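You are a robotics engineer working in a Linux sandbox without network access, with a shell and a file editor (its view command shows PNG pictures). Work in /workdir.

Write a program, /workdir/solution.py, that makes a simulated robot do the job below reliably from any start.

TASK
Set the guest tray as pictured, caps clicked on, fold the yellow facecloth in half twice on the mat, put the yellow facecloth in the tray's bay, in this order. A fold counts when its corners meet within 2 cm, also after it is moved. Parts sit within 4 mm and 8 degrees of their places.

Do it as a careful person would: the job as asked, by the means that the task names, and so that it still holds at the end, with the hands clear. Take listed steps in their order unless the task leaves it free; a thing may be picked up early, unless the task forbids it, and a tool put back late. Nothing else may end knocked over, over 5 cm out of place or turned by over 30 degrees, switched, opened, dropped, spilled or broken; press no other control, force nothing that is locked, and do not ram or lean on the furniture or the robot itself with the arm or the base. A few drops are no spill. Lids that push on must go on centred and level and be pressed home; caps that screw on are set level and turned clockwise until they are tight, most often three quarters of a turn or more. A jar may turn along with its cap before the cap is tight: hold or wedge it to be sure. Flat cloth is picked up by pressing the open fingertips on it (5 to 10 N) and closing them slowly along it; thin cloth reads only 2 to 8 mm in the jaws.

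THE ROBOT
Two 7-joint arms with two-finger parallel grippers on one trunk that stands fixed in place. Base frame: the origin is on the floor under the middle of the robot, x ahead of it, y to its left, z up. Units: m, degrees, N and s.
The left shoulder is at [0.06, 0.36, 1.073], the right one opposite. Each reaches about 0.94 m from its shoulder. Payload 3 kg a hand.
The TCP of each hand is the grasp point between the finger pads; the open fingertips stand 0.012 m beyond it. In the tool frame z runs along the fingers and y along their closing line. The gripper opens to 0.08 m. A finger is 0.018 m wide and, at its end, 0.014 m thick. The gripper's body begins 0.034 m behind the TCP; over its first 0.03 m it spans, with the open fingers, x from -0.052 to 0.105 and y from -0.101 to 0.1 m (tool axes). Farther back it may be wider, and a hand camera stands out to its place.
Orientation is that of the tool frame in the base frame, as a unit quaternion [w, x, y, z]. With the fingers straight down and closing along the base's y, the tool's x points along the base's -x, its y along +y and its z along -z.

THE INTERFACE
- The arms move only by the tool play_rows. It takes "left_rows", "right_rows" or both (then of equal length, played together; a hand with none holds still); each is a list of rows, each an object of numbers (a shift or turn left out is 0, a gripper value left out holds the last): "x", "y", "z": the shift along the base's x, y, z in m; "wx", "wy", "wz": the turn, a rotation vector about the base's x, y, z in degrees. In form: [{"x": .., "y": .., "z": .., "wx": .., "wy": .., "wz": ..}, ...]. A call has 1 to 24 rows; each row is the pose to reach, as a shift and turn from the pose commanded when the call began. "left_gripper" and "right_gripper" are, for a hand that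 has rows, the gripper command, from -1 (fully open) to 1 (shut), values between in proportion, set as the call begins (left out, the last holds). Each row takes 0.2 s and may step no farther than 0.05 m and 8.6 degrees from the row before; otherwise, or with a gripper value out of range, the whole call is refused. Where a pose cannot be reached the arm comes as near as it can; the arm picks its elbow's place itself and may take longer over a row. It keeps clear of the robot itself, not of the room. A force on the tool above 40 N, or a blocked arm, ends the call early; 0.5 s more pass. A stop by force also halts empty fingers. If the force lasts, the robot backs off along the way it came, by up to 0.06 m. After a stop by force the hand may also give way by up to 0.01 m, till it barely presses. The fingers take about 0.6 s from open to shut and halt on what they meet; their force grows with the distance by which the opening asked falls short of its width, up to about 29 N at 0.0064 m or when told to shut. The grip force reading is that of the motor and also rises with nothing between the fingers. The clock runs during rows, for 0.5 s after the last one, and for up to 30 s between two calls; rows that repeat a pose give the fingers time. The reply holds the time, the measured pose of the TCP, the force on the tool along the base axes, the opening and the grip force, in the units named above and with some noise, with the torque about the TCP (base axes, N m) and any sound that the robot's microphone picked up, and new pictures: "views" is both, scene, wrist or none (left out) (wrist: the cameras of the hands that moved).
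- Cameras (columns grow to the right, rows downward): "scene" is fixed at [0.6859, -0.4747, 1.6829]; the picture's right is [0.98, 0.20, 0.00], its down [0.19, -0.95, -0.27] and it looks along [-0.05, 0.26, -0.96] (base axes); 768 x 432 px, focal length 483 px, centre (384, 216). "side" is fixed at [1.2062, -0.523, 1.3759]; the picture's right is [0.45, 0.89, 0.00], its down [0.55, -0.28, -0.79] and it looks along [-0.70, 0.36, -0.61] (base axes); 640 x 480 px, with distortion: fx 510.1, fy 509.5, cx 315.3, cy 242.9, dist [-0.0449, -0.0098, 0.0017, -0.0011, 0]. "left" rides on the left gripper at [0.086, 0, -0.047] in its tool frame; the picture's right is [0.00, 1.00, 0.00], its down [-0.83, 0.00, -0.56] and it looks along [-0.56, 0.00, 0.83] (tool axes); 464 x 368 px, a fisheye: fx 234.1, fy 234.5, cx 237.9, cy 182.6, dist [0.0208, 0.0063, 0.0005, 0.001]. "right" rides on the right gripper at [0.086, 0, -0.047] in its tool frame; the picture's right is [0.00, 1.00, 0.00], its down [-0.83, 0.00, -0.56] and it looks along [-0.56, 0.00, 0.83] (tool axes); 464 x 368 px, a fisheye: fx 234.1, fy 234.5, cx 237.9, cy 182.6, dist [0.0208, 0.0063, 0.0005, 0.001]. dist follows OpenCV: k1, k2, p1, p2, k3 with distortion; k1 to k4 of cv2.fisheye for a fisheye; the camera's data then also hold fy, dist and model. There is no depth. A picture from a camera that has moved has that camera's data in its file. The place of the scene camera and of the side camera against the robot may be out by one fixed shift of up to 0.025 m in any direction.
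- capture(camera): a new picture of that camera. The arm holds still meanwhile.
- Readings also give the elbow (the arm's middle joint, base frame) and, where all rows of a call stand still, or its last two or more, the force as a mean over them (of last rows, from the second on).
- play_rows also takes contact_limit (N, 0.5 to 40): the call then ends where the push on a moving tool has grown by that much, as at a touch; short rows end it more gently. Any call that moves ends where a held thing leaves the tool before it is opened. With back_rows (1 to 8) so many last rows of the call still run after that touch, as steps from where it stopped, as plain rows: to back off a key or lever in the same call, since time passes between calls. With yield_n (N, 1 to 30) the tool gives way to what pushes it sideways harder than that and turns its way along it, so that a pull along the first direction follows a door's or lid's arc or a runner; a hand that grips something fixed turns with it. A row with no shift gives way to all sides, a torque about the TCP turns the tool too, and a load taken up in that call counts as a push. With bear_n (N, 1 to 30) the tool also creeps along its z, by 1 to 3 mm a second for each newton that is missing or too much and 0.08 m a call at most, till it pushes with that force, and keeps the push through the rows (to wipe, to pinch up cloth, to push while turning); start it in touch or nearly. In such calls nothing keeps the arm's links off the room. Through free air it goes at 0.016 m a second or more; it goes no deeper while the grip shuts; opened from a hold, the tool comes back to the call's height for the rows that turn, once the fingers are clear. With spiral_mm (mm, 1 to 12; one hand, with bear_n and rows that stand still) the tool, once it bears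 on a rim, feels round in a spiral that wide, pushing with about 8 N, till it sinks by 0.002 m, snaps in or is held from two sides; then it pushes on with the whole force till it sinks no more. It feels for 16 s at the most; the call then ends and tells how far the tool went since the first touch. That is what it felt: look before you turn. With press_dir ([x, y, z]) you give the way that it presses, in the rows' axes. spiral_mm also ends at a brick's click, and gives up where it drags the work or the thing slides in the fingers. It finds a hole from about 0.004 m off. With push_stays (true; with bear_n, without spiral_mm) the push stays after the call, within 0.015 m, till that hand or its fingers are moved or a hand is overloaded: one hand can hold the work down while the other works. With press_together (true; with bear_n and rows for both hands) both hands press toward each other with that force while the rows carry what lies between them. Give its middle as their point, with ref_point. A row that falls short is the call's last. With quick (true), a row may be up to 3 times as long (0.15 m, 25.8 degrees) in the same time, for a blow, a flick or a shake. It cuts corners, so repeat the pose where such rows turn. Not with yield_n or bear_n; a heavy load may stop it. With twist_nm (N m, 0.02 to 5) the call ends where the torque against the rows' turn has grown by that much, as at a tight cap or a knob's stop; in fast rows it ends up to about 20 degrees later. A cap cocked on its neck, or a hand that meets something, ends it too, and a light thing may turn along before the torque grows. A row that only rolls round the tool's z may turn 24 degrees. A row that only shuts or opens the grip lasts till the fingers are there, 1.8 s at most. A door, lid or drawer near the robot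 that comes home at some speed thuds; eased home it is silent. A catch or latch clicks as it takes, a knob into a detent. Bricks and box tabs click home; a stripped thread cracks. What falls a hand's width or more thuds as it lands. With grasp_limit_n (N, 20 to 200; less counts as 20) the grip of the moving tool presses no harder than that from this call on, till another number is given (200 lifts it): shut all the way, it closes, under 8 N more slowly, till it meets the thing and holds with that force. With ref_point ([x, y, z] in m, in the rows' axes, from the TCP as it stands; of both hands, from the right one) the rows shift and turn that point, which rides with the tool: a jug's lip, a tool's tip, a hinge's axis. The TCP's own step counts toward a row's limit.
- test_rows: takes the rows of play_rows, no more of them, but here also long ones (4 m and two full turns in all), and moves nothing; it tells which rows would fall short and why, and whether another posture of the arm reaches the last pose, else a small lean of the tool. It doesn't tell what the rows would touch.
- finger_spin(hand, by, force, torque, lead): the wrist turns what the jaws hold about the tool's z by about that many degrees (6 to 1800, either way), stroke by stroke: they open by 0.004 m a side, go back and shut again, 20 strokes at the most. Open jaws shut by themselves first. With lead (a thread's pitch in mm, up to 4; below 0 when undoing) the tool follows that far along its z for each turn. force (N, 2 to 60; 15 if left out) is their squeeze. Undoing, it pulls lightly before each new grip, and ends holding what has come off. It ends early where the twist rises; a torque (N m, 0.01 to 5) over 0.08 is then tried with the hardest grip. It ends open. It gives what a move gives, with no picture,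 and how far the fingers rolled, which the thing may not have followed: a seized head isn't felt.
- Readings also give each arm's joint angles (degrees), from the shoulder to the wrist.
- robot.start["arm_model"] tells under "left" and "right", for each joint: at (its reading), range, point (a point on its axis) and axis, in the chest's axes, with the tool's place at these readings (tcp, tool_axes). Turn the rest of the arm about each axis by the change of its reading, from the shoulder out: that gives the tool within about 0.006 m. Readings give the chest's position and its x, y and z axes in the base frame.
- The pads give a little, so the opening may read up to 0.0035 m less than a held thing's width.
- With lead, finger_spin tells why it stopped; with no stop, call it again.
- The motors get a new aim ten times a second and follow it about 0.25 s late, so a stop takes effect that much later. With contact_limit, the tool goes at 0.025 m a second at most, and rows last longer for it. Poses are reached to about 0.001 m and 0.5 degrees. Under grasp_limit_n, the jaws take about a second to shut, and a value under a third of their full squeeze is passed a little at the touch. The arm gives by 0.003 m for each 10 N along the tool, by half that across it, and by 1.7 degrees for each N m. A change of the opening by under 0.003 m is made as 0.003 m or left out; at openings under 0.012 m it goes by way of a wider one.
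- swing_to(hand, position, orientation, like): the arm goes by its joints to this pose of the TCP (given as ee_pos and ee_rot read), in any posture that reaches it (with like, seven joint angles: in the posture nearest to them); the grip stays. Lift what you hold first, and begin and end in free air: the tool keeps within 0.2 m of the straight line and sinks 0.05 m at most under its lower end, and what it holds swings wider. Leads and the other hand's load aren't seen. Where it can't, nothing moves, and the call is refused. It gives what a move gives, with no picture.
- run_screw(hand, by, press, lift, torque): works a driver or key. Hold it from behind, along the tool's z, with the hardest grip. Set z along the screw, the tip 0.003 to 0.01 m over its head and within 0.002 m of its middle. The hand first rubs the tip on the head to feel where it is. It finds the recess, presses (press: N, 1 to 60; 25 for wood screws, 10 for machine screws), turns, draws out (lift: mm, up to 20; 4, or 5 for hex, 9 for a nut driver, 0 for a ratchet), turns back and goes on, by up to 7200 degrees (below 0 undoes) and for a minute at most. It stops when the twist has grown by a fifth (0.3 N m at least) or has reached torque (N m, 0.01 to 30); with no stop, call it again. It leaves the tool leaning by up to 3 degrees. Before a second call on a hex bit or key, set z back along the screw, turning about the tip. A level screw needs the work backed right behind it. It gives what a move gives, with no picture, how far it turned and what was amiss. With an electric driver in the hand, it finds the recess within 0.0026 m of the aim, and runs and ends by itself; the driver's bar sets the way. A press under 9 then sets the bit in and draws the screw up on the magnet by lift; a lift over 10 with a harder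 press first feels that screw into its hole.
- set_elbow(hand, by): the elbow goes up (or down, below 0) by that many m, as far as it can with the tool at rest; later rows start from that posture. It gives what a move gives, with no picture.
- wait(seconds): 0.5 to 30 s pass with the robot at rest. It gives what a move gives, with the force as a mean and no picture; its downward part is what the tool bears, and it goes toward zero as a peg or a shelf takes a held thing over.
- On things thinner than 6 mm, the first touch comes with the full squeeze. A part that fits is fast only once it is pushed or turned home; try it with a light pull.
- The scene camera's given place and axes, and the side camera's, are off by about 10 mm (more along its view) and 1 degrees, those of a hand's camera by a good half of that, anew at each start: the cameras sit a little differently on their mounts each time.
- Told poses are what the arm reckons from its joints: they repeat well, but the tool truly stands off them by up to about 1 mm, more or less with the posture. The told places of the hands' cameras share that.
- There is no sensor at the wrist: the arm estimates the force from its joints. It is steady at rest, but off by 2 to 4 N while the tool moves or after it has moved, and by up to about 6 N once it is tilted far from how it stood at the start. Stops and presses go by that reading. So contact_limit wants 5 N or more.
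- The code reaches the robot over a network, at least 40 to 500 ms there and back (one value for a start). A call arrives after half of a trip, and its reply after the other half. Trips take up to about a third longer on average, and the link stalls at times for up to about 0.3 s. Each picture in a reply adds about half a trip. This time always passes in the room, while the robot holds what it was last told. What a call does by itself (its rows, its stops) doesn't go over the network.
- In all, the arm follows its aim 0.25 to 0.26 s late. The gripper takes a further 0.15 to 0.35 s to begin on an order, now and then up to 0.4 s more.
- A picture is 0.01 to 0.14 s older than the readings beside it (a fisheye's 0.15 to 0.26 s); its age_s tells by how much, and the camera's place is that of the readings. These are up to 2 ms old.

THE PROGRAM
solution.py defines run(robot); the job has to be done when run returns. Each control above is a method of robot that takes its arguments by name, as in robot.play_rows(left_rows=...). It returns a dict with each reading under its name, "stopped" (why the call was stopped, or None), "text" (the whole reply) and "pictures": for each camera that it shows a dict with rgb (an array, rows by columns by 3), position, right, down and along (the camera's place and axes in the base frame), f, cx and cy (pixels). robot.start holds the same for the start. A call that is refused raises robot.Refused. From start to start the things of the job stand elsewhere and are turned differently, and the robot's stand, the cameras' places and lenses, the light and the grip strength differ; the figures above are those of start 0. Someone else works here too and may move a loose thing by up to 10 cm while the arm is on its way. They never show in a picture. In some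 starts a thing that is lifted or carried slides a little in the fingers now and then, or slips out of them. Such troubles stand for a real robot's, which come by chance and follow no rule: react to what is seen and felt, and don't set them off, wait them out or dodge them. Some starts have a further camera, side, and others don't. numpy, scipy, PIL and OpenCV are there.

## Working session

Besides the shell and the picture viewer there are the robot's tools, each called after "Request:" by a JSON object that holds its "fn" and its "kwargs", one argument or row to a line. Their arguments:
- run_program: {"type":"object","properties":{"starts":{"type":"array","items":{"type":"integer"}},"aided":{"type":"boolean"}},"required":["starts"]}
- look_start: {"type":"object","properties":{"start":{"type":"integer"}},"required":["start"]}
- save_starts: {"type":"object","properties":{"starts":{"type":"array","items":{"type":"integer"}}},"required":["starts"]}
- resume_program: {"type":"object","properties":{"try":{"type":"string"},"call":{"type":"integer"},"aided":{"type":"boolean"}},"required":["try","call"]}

Start 0 reads:
clock: 0.0
left_ee_pos: [0.4084, 0.0426, 1.0772]
left_ee_rot: [0.0, 0.0, 1.0, 0.0]
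left_force: [0.0, 0.0, 0.0]
left_ft_torque: [0.0, 0.0, 0.0]
left_gripper_width: 0.08
left_finger_force: 0.2
left_joint angles: [35.4, -13.3, 6.6, 132.4, 1.7, 60.8, 40.9]
left_elbow: [0.0601, 0.3481, 1.399]
right_ee_pos: [0.4109, -0.3873, 1.0078]
right_ee_rot: [0.0, 0.0, 1.0, 0.0]
right_force: [0.0, 0.0, 0.0]
right_ft_torque: [0.0, 0.0, 0.0]
right_gripper_width: 0.08
right_finger_force: 0.0
right_joint angles: [-7.0, -30.5, 2.7, 158.6, 1.7, 51.9, -5.9]
right_elbow: [-0.0279, -0.3451, 1.387]
chest position: [-0.0001, 0.0001, 1.0731]
chest axes: [[1.0, 0.0, 0.0], [0.0, 1.0, 0.0], [0.0, 0.0, 1.0]]
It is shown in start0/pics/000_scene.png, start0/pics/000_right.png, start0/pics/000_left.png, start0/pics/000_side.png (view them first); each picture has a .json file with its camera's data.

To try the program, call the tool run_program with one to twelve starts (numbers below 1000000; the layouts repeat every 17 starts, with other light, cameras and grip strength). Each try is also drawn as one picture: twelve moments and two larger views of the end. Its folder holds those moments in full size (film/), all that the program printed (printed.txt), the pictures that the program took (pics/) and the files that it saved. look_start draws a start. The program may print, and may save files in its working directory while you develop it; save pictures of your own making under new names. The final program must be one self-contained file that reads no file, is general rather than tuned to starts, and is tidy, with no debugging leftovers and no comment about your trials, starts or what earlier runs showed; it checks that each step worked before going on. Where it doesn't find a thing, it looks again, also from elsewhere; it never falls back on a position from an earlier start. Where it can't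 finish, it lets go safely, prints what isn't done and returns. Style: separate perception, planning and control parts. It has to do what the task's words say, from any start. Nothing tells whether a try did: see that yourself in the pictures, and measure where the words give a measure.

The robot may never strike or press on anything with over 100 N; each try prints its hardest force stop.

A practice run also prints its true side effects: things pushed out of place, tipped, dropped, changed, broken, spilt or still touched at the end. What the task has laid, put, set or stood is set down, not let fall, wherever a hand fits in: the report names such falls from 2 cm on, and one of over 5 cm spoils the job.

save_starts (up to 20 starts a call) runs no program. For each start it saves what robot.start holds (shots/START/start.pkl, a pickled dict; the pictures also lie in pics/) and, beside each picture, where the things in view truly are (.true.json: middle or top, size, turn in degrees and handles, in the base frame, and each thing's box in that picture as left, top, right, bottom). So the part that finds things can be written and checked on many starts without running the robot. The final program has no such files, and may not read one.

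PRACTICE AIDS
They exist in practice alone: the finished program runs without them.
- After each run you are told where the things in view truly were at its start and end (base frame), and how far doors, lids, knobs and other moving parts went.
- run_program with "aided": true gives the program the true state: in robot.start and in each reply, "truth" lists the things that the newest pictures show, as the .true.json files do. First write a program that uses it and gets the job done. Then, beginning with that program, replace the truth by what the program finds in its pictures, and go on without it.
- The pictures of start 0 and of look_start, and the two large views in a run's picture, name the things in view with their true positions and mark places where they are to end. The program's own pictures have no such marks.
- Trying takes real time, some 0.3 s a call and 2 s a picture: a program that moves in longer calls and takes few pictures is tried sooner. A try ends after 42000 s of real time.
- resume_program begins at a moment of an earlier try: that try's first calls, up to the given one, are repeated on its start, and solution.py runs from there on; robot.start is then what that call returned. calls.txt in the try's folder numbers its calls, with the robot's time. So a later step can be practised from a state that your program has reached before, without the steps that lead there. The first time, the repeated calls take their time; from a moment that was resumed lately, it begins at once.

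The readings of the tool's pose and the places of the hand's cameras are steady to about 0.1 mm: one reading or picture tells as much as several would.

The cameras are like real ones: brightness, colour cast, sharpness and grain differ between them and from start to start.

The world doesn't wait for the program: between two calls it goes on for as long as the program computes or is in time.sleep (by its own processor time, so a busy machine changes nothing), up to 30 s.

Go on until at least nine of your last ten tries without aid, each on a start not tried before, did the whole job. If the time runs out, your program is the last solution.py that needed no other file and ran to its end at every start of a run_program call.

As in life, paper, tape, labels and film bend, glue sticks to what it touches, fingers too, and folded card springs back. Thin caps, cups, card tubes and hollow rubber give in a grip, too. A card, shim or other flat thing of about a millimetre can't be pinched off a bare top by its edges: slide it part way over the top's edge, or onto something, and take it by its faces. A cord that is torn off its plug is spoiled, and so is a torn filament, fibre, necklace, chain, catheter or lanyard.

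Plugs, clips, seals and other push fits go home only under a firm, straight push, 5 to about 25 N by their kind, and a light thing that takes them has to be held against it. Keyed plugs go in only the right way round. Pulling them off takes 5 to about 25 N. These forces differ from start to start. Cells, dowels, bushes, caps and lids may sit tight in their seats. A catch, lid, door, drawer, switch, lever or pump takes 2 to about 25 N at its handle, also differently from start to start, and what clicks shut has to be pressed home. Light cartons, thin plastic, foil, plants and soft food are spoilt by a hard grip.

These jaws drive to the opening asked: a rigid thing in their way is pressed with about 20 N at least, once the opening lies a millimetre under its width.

```bash
cd /workdir; ls -laR . | head -50; for f in start0/pics/*.json; do echo $f; cat $f; echo; done; nproc; free -g; python3 -c "import cv2,scipy,numpy;print(cv2.__version__,scipy.__version__,numpy.__version__)"
```

```text
.:
total 16
drwxr-xr-x  4 agent agent 4096 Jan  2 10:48 .
drwxr-xr-x 22 root  root  4096 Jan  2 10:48 ..
drwxr-xr-x  2 agent agent 4096 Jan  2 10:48 pics
drwxr-xr-x  3 agent agent 4096 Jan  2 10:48 start0

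./pics:
total 8
drwxr-xr-x 2 agent agent 4096 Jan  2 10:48 .
drwxr-xr-x 4 agent agent 4096 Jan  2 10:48 ..

./start0:
total 12
drwxr-xr-x 3 agent agent 4096 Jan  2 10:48 .
drwxr-xr-x 4 agent agent 4096 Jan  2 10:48 ..
drwxr-xr-x 2 agent agent 4096 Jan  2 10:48 pics

./start0/pics:
total 1532
drwxr-xr-x 2 agent agent   4096 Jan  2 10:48 .
drwxr-xr-x 3 agent agent   4096 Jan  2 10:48 ..
-rw-r--r-- 1 agent agent    271 Jan  1  1970 000_left.json
-rw-r--r-- 1 agent agent 299824 Jan  1  1970 000_left.png
-rw-r--r-- 1 agent agent    271 Jan  1  1970 000_right.json
-rw-r--r-- 1 agent agent 258344 Jan  1  1970 000_right.png
-rw-r--r-- 1 agent agent    198 Jan  1  1970 000_scene.json
-rw-r--r-- 1 agent agent 476631 Jan  1  1970 000_scene.png
-rw-r--r-- 1 agent agent    277 Jan  1  1970 000_side.json
-rw-r--r-- 1 agent agent 495902 Jan  1  1970 000_side.png
start0/pics/000_left.json
{"position": [0.3239, 0.0429, 1.1256], "right": [0.0007, 1.0, -0.0009], "down": [0.8263, -0.0001, 0.5633], "along": [0.5633, -0.0012, -0.8263], "f": 234.1, "cx": 237.9, "cy": 182.6, "fy": 234.5, "dist": [0.0208, 0.0063, 0.0005, 0.001], "model": "fisheye", "age_s": 0.252}
start0/pics/000_right.json
{"position": [0.3244, -0.3872, 1.056], "right": [-0.0003, 1.0, -0.0015], "down": [0.8265, 0.0011, 0.5631], "along": [0.5631, -0.0011, -0.8265], "f": 234.1, "cx": 237.9, "cy": 182.6, "fy": 234.5, "dist": [0.0208, 0.0063, 0.0005, 0.001], "model": "fisheye", "age_s": 0.199}
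start0/pics/000_scene.json
{"position": [0.6859, -0.4747, 1.6829], "right": [0.9808, 0.1953, 0.0], "down": [0.1883, -0.9456, -0.2654], "along": [-0.0518, 0.2603, -0.9641], "f": 482.9, "cx": 384.0, "cy": 216.0, "age_s": 0.078}
start0/pics/000_side.json
{"position": [1.2062, -0.523, 1.3759], "right": [0.4535, 0.8912, 0.0], "down": [0.5458, -0.2777, -0.7905], "along": [-0.7046, 0.3585, -0.6124], "f": 510.1, "cx": 315.3, "cy": 242.9, "fy": 509.5, "dist": [-0.0449, -0.0098, 0.0017, -0.0011, 0], "model": "radial", "age_s": 0.089}
2
               total        used        free      shared  buff/cache   available
Mem:               3           0           3           0           0           3
Swap:              0           0           0
4.12.0 1.16.1 2.3.5
```

View /workdir/start0/pics/000_scene.png

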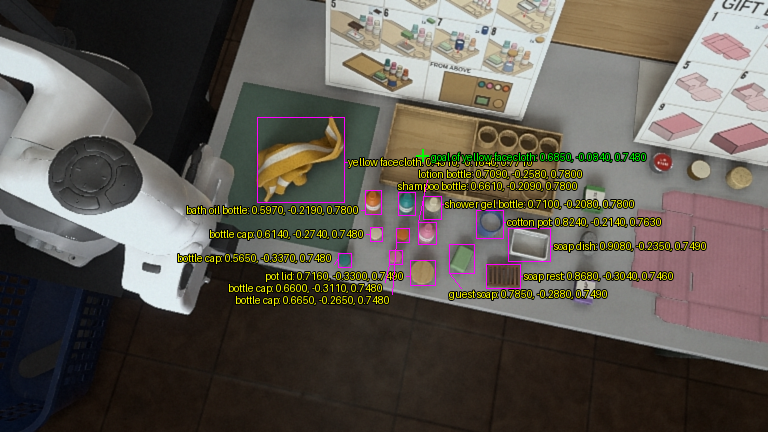

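View /workdir/start0/pics/000_side.png

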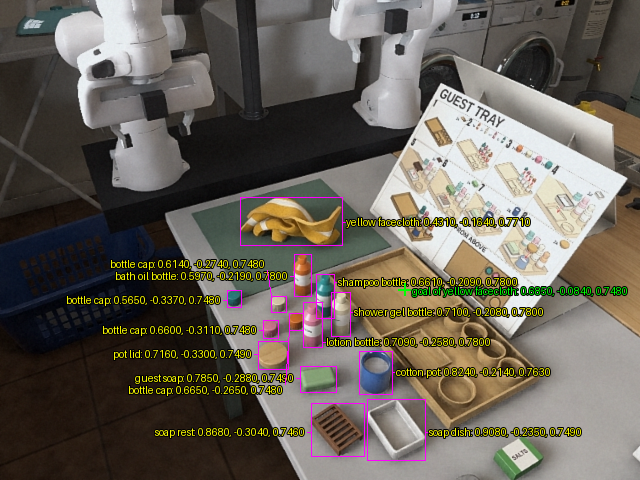

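View /workdir/start0/pics/000_left.png

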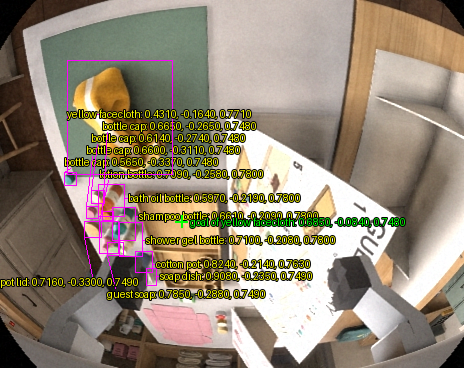

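View /workdir/start0/pics/000_right.png

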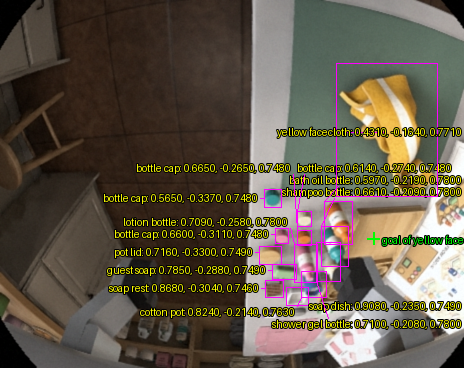

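Request:
{"fn": "save_starts", "kwargs": {
  "starts": [0,1,2,3,4,5,6,7,8,9,10,11,12,13,14,15,16]
}}

```text
shots/0: start.pkl, pics/000_scene.true.json, pics/000_right.true.json, pics/000_left.true.json, pics/000_side.true.json
shots/1: start.pkl, pics/000_scene.true.json, pics/000_right.true.json, pics/000_left.true.json, pics/000_side.true.json
shots/2: start.pkl, pics/000_scene.true.json, pics/000_right.true.json, pics/000_left.true.json, pics/000_side.true.json
shots/3: start.pkl, pics/000_scene.true.json, pics/000_right.true.json, pics/000_left.true.json, pics/000_side.true.json
shots/4: start.pkl, pics/000_scene.true.json, pics/000_right.true.json, pics/000_left.true.json, pics/000_side.true.json
shots/5: start.pkl, pics/000_scene.true.json, pics/000_right.true.json, pics/000_left.true.json, pics/000_side.true.json
shots/6: start.pkl, pics/000_scene.true.json, pics/000_right.true.json, pics/000_left.true.json, pics/000_side.true.json
shots/7: start.pkl, pics/000_scene.true.json, pics/000_right.true.json, pics/000_left.true.json, pics/000_side.true.json
shots/8: start.pkl, pics/000_scene.true.json, pics/000_right.true.json, pics/000_left.true.json, pics/000_side.true.json
shots/9: start.pkl, pics/000_scene.true.json, pics/000_right.true.json, pics/000_left.true.json, pics/000_side.true.json
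shots/10: start.pkl, pics/000_scene.true.json, pics/000_right.true.json, pics/000_left.true.json, pics/000_side.true.json
shots/11: start.pkl, pics/000_scene.true.json, pics/000_right.true.json, pics/000_left.true.json, pics/000_side.true.json
shots/12: start.pkl, pics/000_scene.true.json, pics/000_right.true.json, pics/000_left.true.json, pics/000_side.true.json
shots/13: start.pkl, pics/000_scene.true.json, pics/000_right.true.json, pics/000_left.true.json, pics/000_side.true.json
shots/14: start.pkl, pics/000_scene.true.json, pics/000_right.true.json, pics/000_left.true.json, pics/000_side.true.json
shots/15: start.pkl, pics/000_scene.true.json, pics/000_right.true.json, pics/000_left.true.json, pics/000_side.true.json
shots/16: start.pkl, pics/000_scene.true.json, pics/000_right.true.json, pics/000_left.true.json, pics/000_side.true.json
```

```bash
cd /workdir; ls -la shots/0 shots/0/pics; python3 -c "
import pickle,json
s=pickle.load(open('shots/0/start.pkl','rb'))
for k,v in s.items():
    if k=='pictures':
        for c,p in v.items(): print(c,{kk:(vv.shape if kk=='rgb' else vv) for kk,vv in p.items()})
    else: print(k,repr(v))
"; cat shots/0/pics/000_scene.true.json
```

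```text
shots/0:
total 2892
drwxr-xr-x  3 agent agent    4096 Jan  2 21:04 .
drwxr-xr-x 19 agent agent    4096 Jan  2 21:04 ..
drwxr-xr-x  2 agent agent    4096 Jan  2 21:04 pics
-rw-r--r--  1 agent agent 2946775 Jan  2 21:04 start.pkl

shots/0/pics:
total 1508
drwxr-xr-x 2 agent agent   4096 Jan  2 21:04 .
drwxr-xr-x 3 agent agent   4096 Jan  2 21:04 ..
-rw-r--r-- 1 agent agent    271 Jan  1  1970 000_left.json
-rw-r--r-- 1 agent agent 292289 Jan  1  1970 000_left.png
-rw-r--r-- 1 agent agent   2722 Jan  1  1970 000_left.true.json
-rw-r--r-- 1 agent agent    271 Jan  1  1970 000_right.json
-rw-r--r-- 1 agent agent 244910 Jan  1  1970 000_right.png
-rw-r--r-- 1 agent agent   2760 Jan  1  1970 000_right.true.json
-rw-r--r-- 1 agent agent    198 Jan  1  1970 000_scene.json
-rw-r--r-- 1 agent agent 467558 Jan  1  1970 000_scene.png
-rw-r--r-- 1 agent agent   2761 Jan  1  1970 000_scene.true.json
-rw-r--r-- 1 agent agent    277 Jan  1  1970 000_side.json
-rw-r--r-- 1 agent agent 491172 Jan  1  1970 000_side.png
-rw-r--r-- 1 agent agent   2761 Jan  1  1970 000_side.true.json
stopped None
text 'clock: 0.0\nleft_ee_pos: [0.4084, 0.0426, 1.0772]\nleft_ee_rot: [0.0, 0.0, 1.0, 0.0]\nleft_force: [0.0, 0.0, 0.0]\nleft_ft_torque: [0.0, 0.0, 0.0]\nleft_gripper_width: 0.08\nleft_finger_force: 0.2\nleft_joint angles: [35.4, -13.3, 6.6, 132.4, 1.7, 60.8, 40.9]\nleft_elbow: [0.0601, 0.3481, 1.399]\nright_ee_pos: [0.4109, -0.3873, 1.0078]\nright_ee_rot: [0.0, 0.0, 1.0, 0.0]\nright_force: [0.0, 0.0, 0.0]\nright_ft_torque: [0.0, 0.0, 0.0]\nright_gripper_width: 0.08\nright_finger_force: 0.0\nright_joint angles: [-7.0, -30.5, 2.7, 158.6, 1.7, 51.9, -5.9]\nright_elbow: [-0.0279, -0.3451, 1.387]\nchest position: [-0.0001, 0.0001, 1.0731]\nchest axes: [[1.0, 0.0, 0.0], [0.0, 1.0, 0.0], [0.0, 0.0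, 1.0]]'
clock 0.0
left_ee_pos [0.4084, 0.0426, 1.0772]
left_ee_rot [0.0, 0.0, 1.0, 0.0]
left_force [0.0, 0.0, 0.0]
left_ft_torque [0.0, 0.0, 0.0]
left_gripper_width 0.08
left_finger_force 0.2
left_joint angles [35.4, -13.3, 6.6, 132.4, 1.7, 60.8, 40.9]
left_elbow [0.0601, 0.3481, 1.399]
right_ee_pos [0.4109, -0.3873, 1.0078]
right_ee_rot [0.0, 0.0, 1.0, 0.0]
right_force [0.0, 0.0, 0.0]
right_ft_torque [0.0, 0.0, 0.0]
right_gripper_width 0.08
right_finger_force 0.0
right_joint angles [-7.0, -30.5, 2.7, 158.6, 1.7, 51.9, -5.9]
right_elbow [-0.0279, -0.3451, 1.387]
chest position [-0.0001, 0.0001, 1.0731]
chest axes [[1.0, 0.0, 0.0], [0.0, 1.0, 0.0], [0.0, 0.0, 1.0]]
scene {'position': array([ 0.6859, -0.4747,  1.6829]), 'right': array([0.9808, 0.1953, 0.    ]), 'down': array([ 0.1883, -0.9456, -0.2654]), 'along': array([-0.0518,  0.2603, -0.9641]), 'f': 482.9, 'cx': 384.0, 'cy': 216.0, 'age_s': 0.078, 'rgb': (432, 768, 3)}
right {'position': array([ 0.3244, -0.3872,  1.056 ]), 'right': array([-3.0e-04,  1.0e+00, -1.5e-03]), 'down': array([0.8265, 0.0011, 0.5631]), 'along': array([ 0.5631, -0.0011, -0.8265]), 'f': 234.1, 'cx': 237.9, 'cy': 182.6, 'fy': 234.5, 'dist': array([0.0208, 0.0063, 0.0005, 0.001 ]), 'model': 'fisheye', 'age_s': 0.199, 'rgb': (368, 464, 3)}
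left {'position': array([0.3239, 0.0429, 1.1256]), 'right': array([ 7.e-04,  1.e+00, -9.e-04]), 'down': array([ 8.263e-01, -1.000e-04,  5.633e-01]), 'along': array([ 0.5633, -0.0012, -0.8263]), 'f': 234.1, 'cx': 237.9, 'cy': 182.6, 'fy': 234.5, 'dist': array([0.0208, 0.0063, 0.0005, 0.001 ]), 'model': 'fisheye', 'age_s': 0.252, 'rgb': (368, 464, 3)}
side {'position': array([ 1.2062, -0.523 ,  1.3759]), 'right': array([0.4535, 0.8912, 0.    ]), 'down': array([ 0.5458, -0.2777, -0.7905]), 'along': array([-0.7046,  0.3585, -0.6124]), 'f': 510.1, 'cx': 315.3, 'cy': 242.9, 'fy': 509.5, 'dist': array([-0.0449, -0.0098,  0.0017, -0.0011,  0.    ]), 'model': 'radial', 'age_s': 0.089, 'rgb': (480, 640, 3)}
arm_model {'left': {'at': [35.36, -13.33, 6.63, 132.43, 1.72, 60.82, 40.94], 'range': [[-164.0, 164.0], [-99.0, 99.0], [-164.0, 164.0], [6.0, 174.0], [-164.0, 164.0], [-33.0, 179.0], [-209.0, 119.0]], 'point': [[0.06, 0.36, 0.0], [0.06, 0.36, 0.0], [0.0006, 0.4022, 0.3075], [0.0601, 0.3483, 0.3264], [0.342, 0.1002, 0.2112], [0.342, 0.1002, 0.2112], [0.4085, 0.0426, 0.1042]], 'axis': [[0.0, 0.0, -1.0], [0.5787, 0.8155, 0.0], [0.1881, -0.1335, -0.973], [0.6664, 0.7451, 0.0266], [-0.6594, 0.5723, 0.4875], [0.6557, 0.755, 0.0005], [-0.0004, -0.0003, 1.0]], 'slides': [False, False, False, False, False, False, False], 'tcp': [0.4085, 0.0426, 0.0042], 'tool_axes': [[-1.0, 0.0005, -0.0004], [0.0005, 1.0, 0.0003], [0.0004, 0.0003, -1.0]]}, 'right': {'at': [-7.05, -30.51, 2.67, 158.63, 1.7, 51.85, -5.85], 'range': [[-164.0, 164.0], [-99.0, 99.0], [-164.0, 164.0], [6.0, 174.0], [-164.0, 164.0], [-33.0, 179.0], [-209.0, 119.0]], 'point': [[0.06, -0.36, 0.0], [0.06, -0.36, 0.0], [-0.0992, -0.3403, 0.2722], [-0.0283, -0.3452, 0.3141], [0.3231, -0.3785, 0.1418], [0.3231, -0.3785, 0.1418], [0.4107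, -0.3874, 0.0349]], 'axis': [[0.0, 0.0, 1.0], [0.1227, 0.9924, 0.0], [-0.5039, 0.0623, 0.8615], [0.0828, 0.9963, -0.0236], [0.7826, -0.0797, -0.6175], [0.1011, 0.9949, -0.0003], [0.0003, -0.0003, -1.0]], 'slides': [False, False, False, False, False, False, False], 'tcp': [0.4107, -0.3874, -0.0651], 'tool_axes': [[-1.0, -0.0009, -0.0003], [-0.0009, 1.0, -0.0003], [0.0003, -0.0003, -1.0]]}}
{"time_s": 0.0, "things": [{"name": "soap dish", "centre": [0.908, -0.235, 0.749], "size": [0.07, 0.05, 0.019], "yaw": -1.0, "tilt": 0, "foot_top_z": [0.74, 0.759], "box": [508, 228, 550, 261]}, {"name": "soap rest", "centre": [0.868, -0.304, 0.746], "size": [0.062, 0.042, 0.012], "yaw": 9.0, "tilt": 0, "foot_top_z": [0.74, 0.752], "box": [486, 264, 520, 288]}, {"name": "guest soap", "centre": [0.785, -0.288, 0.749], "size": [0.05, 0.032, 0.018], "yaw": 75.0, "tilt": 0, "foot_top_z": [0.74, 0.758], "box": [449, 244, 474, 273]}, {"name": "cotton pot", "centre": [0.824, -0.214, 0.763], "size": [0.044, 0.044, 0.046], "yaw": -2.0, "tilt": 0, "foot_top_z": [0.74, 0.786], "box": [476, 210, 503, 238]}, {"name": "pot lid", "centre": [0.716, -0.33, 0.749], "size": [0.046, 0.046, 0.018], "yaw": -91.0, "tilt": 0, "foot_top_z": [0.74, 0.758], "box": [410, 260, 435, 285]}, {"name": "shampoo bottle", "centre": [0.661, -0.209, 0.78], "size": [0.03, 0.03, 0.08], "yaw": 4.0, "tilt": 0, "foot_top_z": [0.74, 0.82], "box": [398, 192, 415, 215]}, {"name": "lotion bottle", "centre": [0.709, -0.258, 0.78], "size": [0.03, 0.03, 0.08], "yaw": 7.0, "tilt": 0, "foot_top_z": [0.74, 0.82], "box": [418, 222, 436, 244]}, {"name": "shower gel bottle", "centre": [0.71, -0.208, 0.78], "size": [0.03, 0.03, 0.08], "yaw": 11.0, "tilt": 0, "foot_top_z": [0.74, 0.82], "box": [423, 196, 441, 219]}, {"name": "bath oil bottle",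 "centre": [0.597, -0.219, 0.78], "size": [0.03, 0.03, 0.08], "yaw": -13.0, "tilt": 0, "foot_top_z": [0.74, 0.82], "box": [365, 190, 381, 214]}, {"name": "bottle cap", "centre": [0.565, -0.337, 0.748], "size": [0.024, 0.024, 0.017], "yaw": 169.0, "tilt": 0, "foot_top_z": [0.74, 0.757], "box": [338, 253, 351, 267]}, {"name": "bottle cap", "centre": [0.66, -0.311, 0.748], "size": [0.024, 0.024, 0.017], "yaw": 43.0, "tilt": 0, "foot_top_z": [0.74, 0.757], "box": [389, 250, 402, 264]}, {"name": "bottle cap", "centre": [0.614, -0.274, 0.748], "size": [0.024, 0.024, 0.017], "yaw": -103.0, "tilt": 0, "foot_top_z": [0.74, 0.757], "box": [370, 227, 382, 241]}, {"name": "bottle cap", "centre": [0.665, -0.265, 0.748], "size": [0.024, 0.024, 0.017], "yaw": 0.0, "tilt": 0, "foot_top_z": [0.74, 0.757], "box": [396, 228, 409, 242]}, {"name": "yellow facecloth", "centre": [0.431, -0.164, 0.771], "corners": [[0.484, -0.079, 0.812], [0.349, -0.158, 0.754], [0.386, -0.255, 0.753], [0.514, -0.118, 0.78]], "top_z": 0.812, "own_corners": [[0.386, -0.255, 0.753], [0.436, -0.189, 0.746], [0.484, -0.079, 0.812], [0.371, -0.232, 0.766]], "lies_open": 0.22, "box": [257, 117, 344, 202]}, {"name": "mat", "top": [0.415, -0.164, 0.743], "size": [0.296, 0.316], "yaw": 0.0}, {"name": "tray's bay", "top": [0.685, -0.084, 0.748], "size": [0.16, 0.16], "yaw": 0.0}]}
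```

```bash
cd /workdir; mkdir -p v; python3 -c "
import pickle,json,cv2,numpy as np
ims=[]
for i in range(17):
    s=pickle.load(open(f'shots/{i}/start.pkl','rb'))
    print(i,list(s['pictures']),s['left_ee_pos'],s['right_ee_pos'],s['chest position'],s['pictures']['scene']['position'],s['pictures']['scene']['f'], s['pictures'].get('side',{}).get('position'))
    im=s['pictures']['scene']['rgb'][:,:,::-1].copy()
    cv2.putText(im,str(i),(10,30),0,1,(0,255,0),2)
    ims.append(im)
ims.append(ims[0]*0)
for k in range(3):
    cv2.imwrite(f'v/scenes{k}.png',np.vstack([np.hstack(ims[6*k+2*j:6*k+2*j+2]) for j in range(3)]))
s=pickle.load(open(f'shots/0/start.pkl','rb'))
cv2.imwrite('v/a.png',cv2.resize(s['pictures']['side']['rgb'][40:360,340:640,::-1],None,fx=4,fy=4,interpolation=cv2.INTER_CUBIC))
"
```

```text
0 ['scene', 'right', 'left', 'side'] [0.4084, 0.0426, 1.0772] [0.4109, -0.3873, 1.0078] [-0.0001, 0.0001, 1.0731] [ 0.6859 -0.4747  1.6829] 482.9 [ 1.2062 -0.523   1.3759]
1 ['scene', 'right', 'left', 'side'] [0.5607, 0.1262, 1.0898] [0.4932, -0.3493, 1.0733] [0.0002, -0.0001, 1.073] [ 0.8566 -0.315   1.6804] 397.7 [ 1.5334 -0.5747  1.5078]
2 ['scene', 'right', 'left', 'side'] [0.4824, 0.0534, 1.0139] [0.5551, -0.3904, 1.0473] [0.0002, 0.0001, 1.0729] [ 0.7708 -0.3733  1.6803] 424.1 [ 1.1175 -0.7092  1.326 ]
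3 ['scene', 'right', 'left', 'side'] [0.4798, -0.0711, 1.0139] [0.3598, -0.5195, 1.0319] [-0.0, 0.0002, 1.073] [ 0.4374 -0.3721  1.6944] 373.8 [ 0.638  -1.0892  1.7804]
4 ['scene', 'right', 'left', 'side'] [0.6106, 0.127, 0.9957] [0.4565, -0.2627, 0.9904] [-0.0001, 0.0001, 1.0731] [ 0.844  -0.4181  1.6268] 429.1 [ 1.4731 -0.4804  1.5953]
5 ['scene', 'right', 'left', 'side'] [0.546, 0.1042, 1.0886] [0.4364, -0.3783, 1.0477] [0.0001, 0.0001, 1.0729] [ 0.593  -0.1575  1.7481] 439.1 [ 1.2027 -0.6584  1.3084]
6 ['scene', 'right', 'left', 'side'] [0.4794, -0.0752, 1.0152] [0.3855, -0.4954, 1.0122] [-0.0, 0.0002, 1.0731] [ 0.4558 -0.5268  1.6719] 425.8 [ 0.8283 -0.897   1.3894]
7 ['scene', 'right', 'left', 'side'] [0.479, 0.0764, 1.0458] [0.4651, -0.3182, 0.992] [-0.0, -0.0, 1.073] [ 0.5998 -0.3241  1.6951] 372.2 [ 1.308  -0.4724  1.7862]
8 ['scene', 'right', 'left', 'side'] [0.6485, 0.1765, 1.016] [0.6098, -0.2994, 0.984] [0.0001, 0.0, 1.073] [ 0.7538 -0.3133  1.6688] 395.8 [ 0.0802 -0.561   1.3451]
9 ['scene', 'right', 'left', 'side'] [0.6217, 0.0243, 1.0793] [0.4392, -0.3884, 1.0471] [0.0001, 0.0, 1.0729] [ 0.6776 -0.5179  1.6733] 413.6 [ 0.6047 -1.2613  1.5254]
10 ['scene', 'right', 'left', 'side'] [0.4816, -0.0597, 1.0308] [0.4019, -0.4886, 1.0764] [0.0, -0.0, 1.073] [ 0.3989 -0.4016  1.7092] 485.3 [ 0.7724 -1.0021  1.8429]
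11 ['scene', 'right', 'left', 'side'] [0.5927, -0.0075, 1.0606] [0.5046, -0.4603, 1.0161] [-0.0, 0.0, 1.0731] [ 0.459  -0.4018  1.7889] 442.9 [ 0.9318 -1.3293  1.5476]
12 ['scene', 'right', 'left', 'side'] [0.4826, 0.0578, 1.0436] [0.3755, -0.3643, 1.0558] [0.0, -0.0001, 1.073] [ 0.5324 -0.3366  1.6926] 405.3 [ 0.6614 -1.2115  1.571 ]
13 ['scene', 'right', 'left', 'side'] [0.4839, 0.0383, 0.991] [0.3832, -0.3589, 1.0541] [0.0001, -0.0002, 1.0731] [ 0.4945 -0.4164  1.7935] 549.6 [ 1.089  -0.9208  1.3569]
14 ['scene', 'right', 'left', 'side'] [0.5516, 0.1478, 1.0732] [0.5269, -0.3967, 1.0536] [-0.0001, -0.0001, 1.0729] [ 0.8068 -0.325   1.7022] 408.3 [ 1.3143 -0.6279  1.7387]
15 ['scene', 'right', 'left', 'side'] [0.4799, 0.0707, 1.0371] [0.4018, -0.3503, 1.0549] [0.0, 0.0, 1.0729] [ 0.5933 -0.4242  1.7047] 435.3 [ 1.4254 -0.656   1.6475]
16 ['scene', 'right', 'left', 'side'] [0.6137, 0.0114, 1.0259] [0.3944, -0.4115, 1.026] [-0.0, 0.0002, 1.0729] [ 0.5239 -0.5682  2.0016] 593.5 [ 0.8157 -0.7392  1.4981]
```

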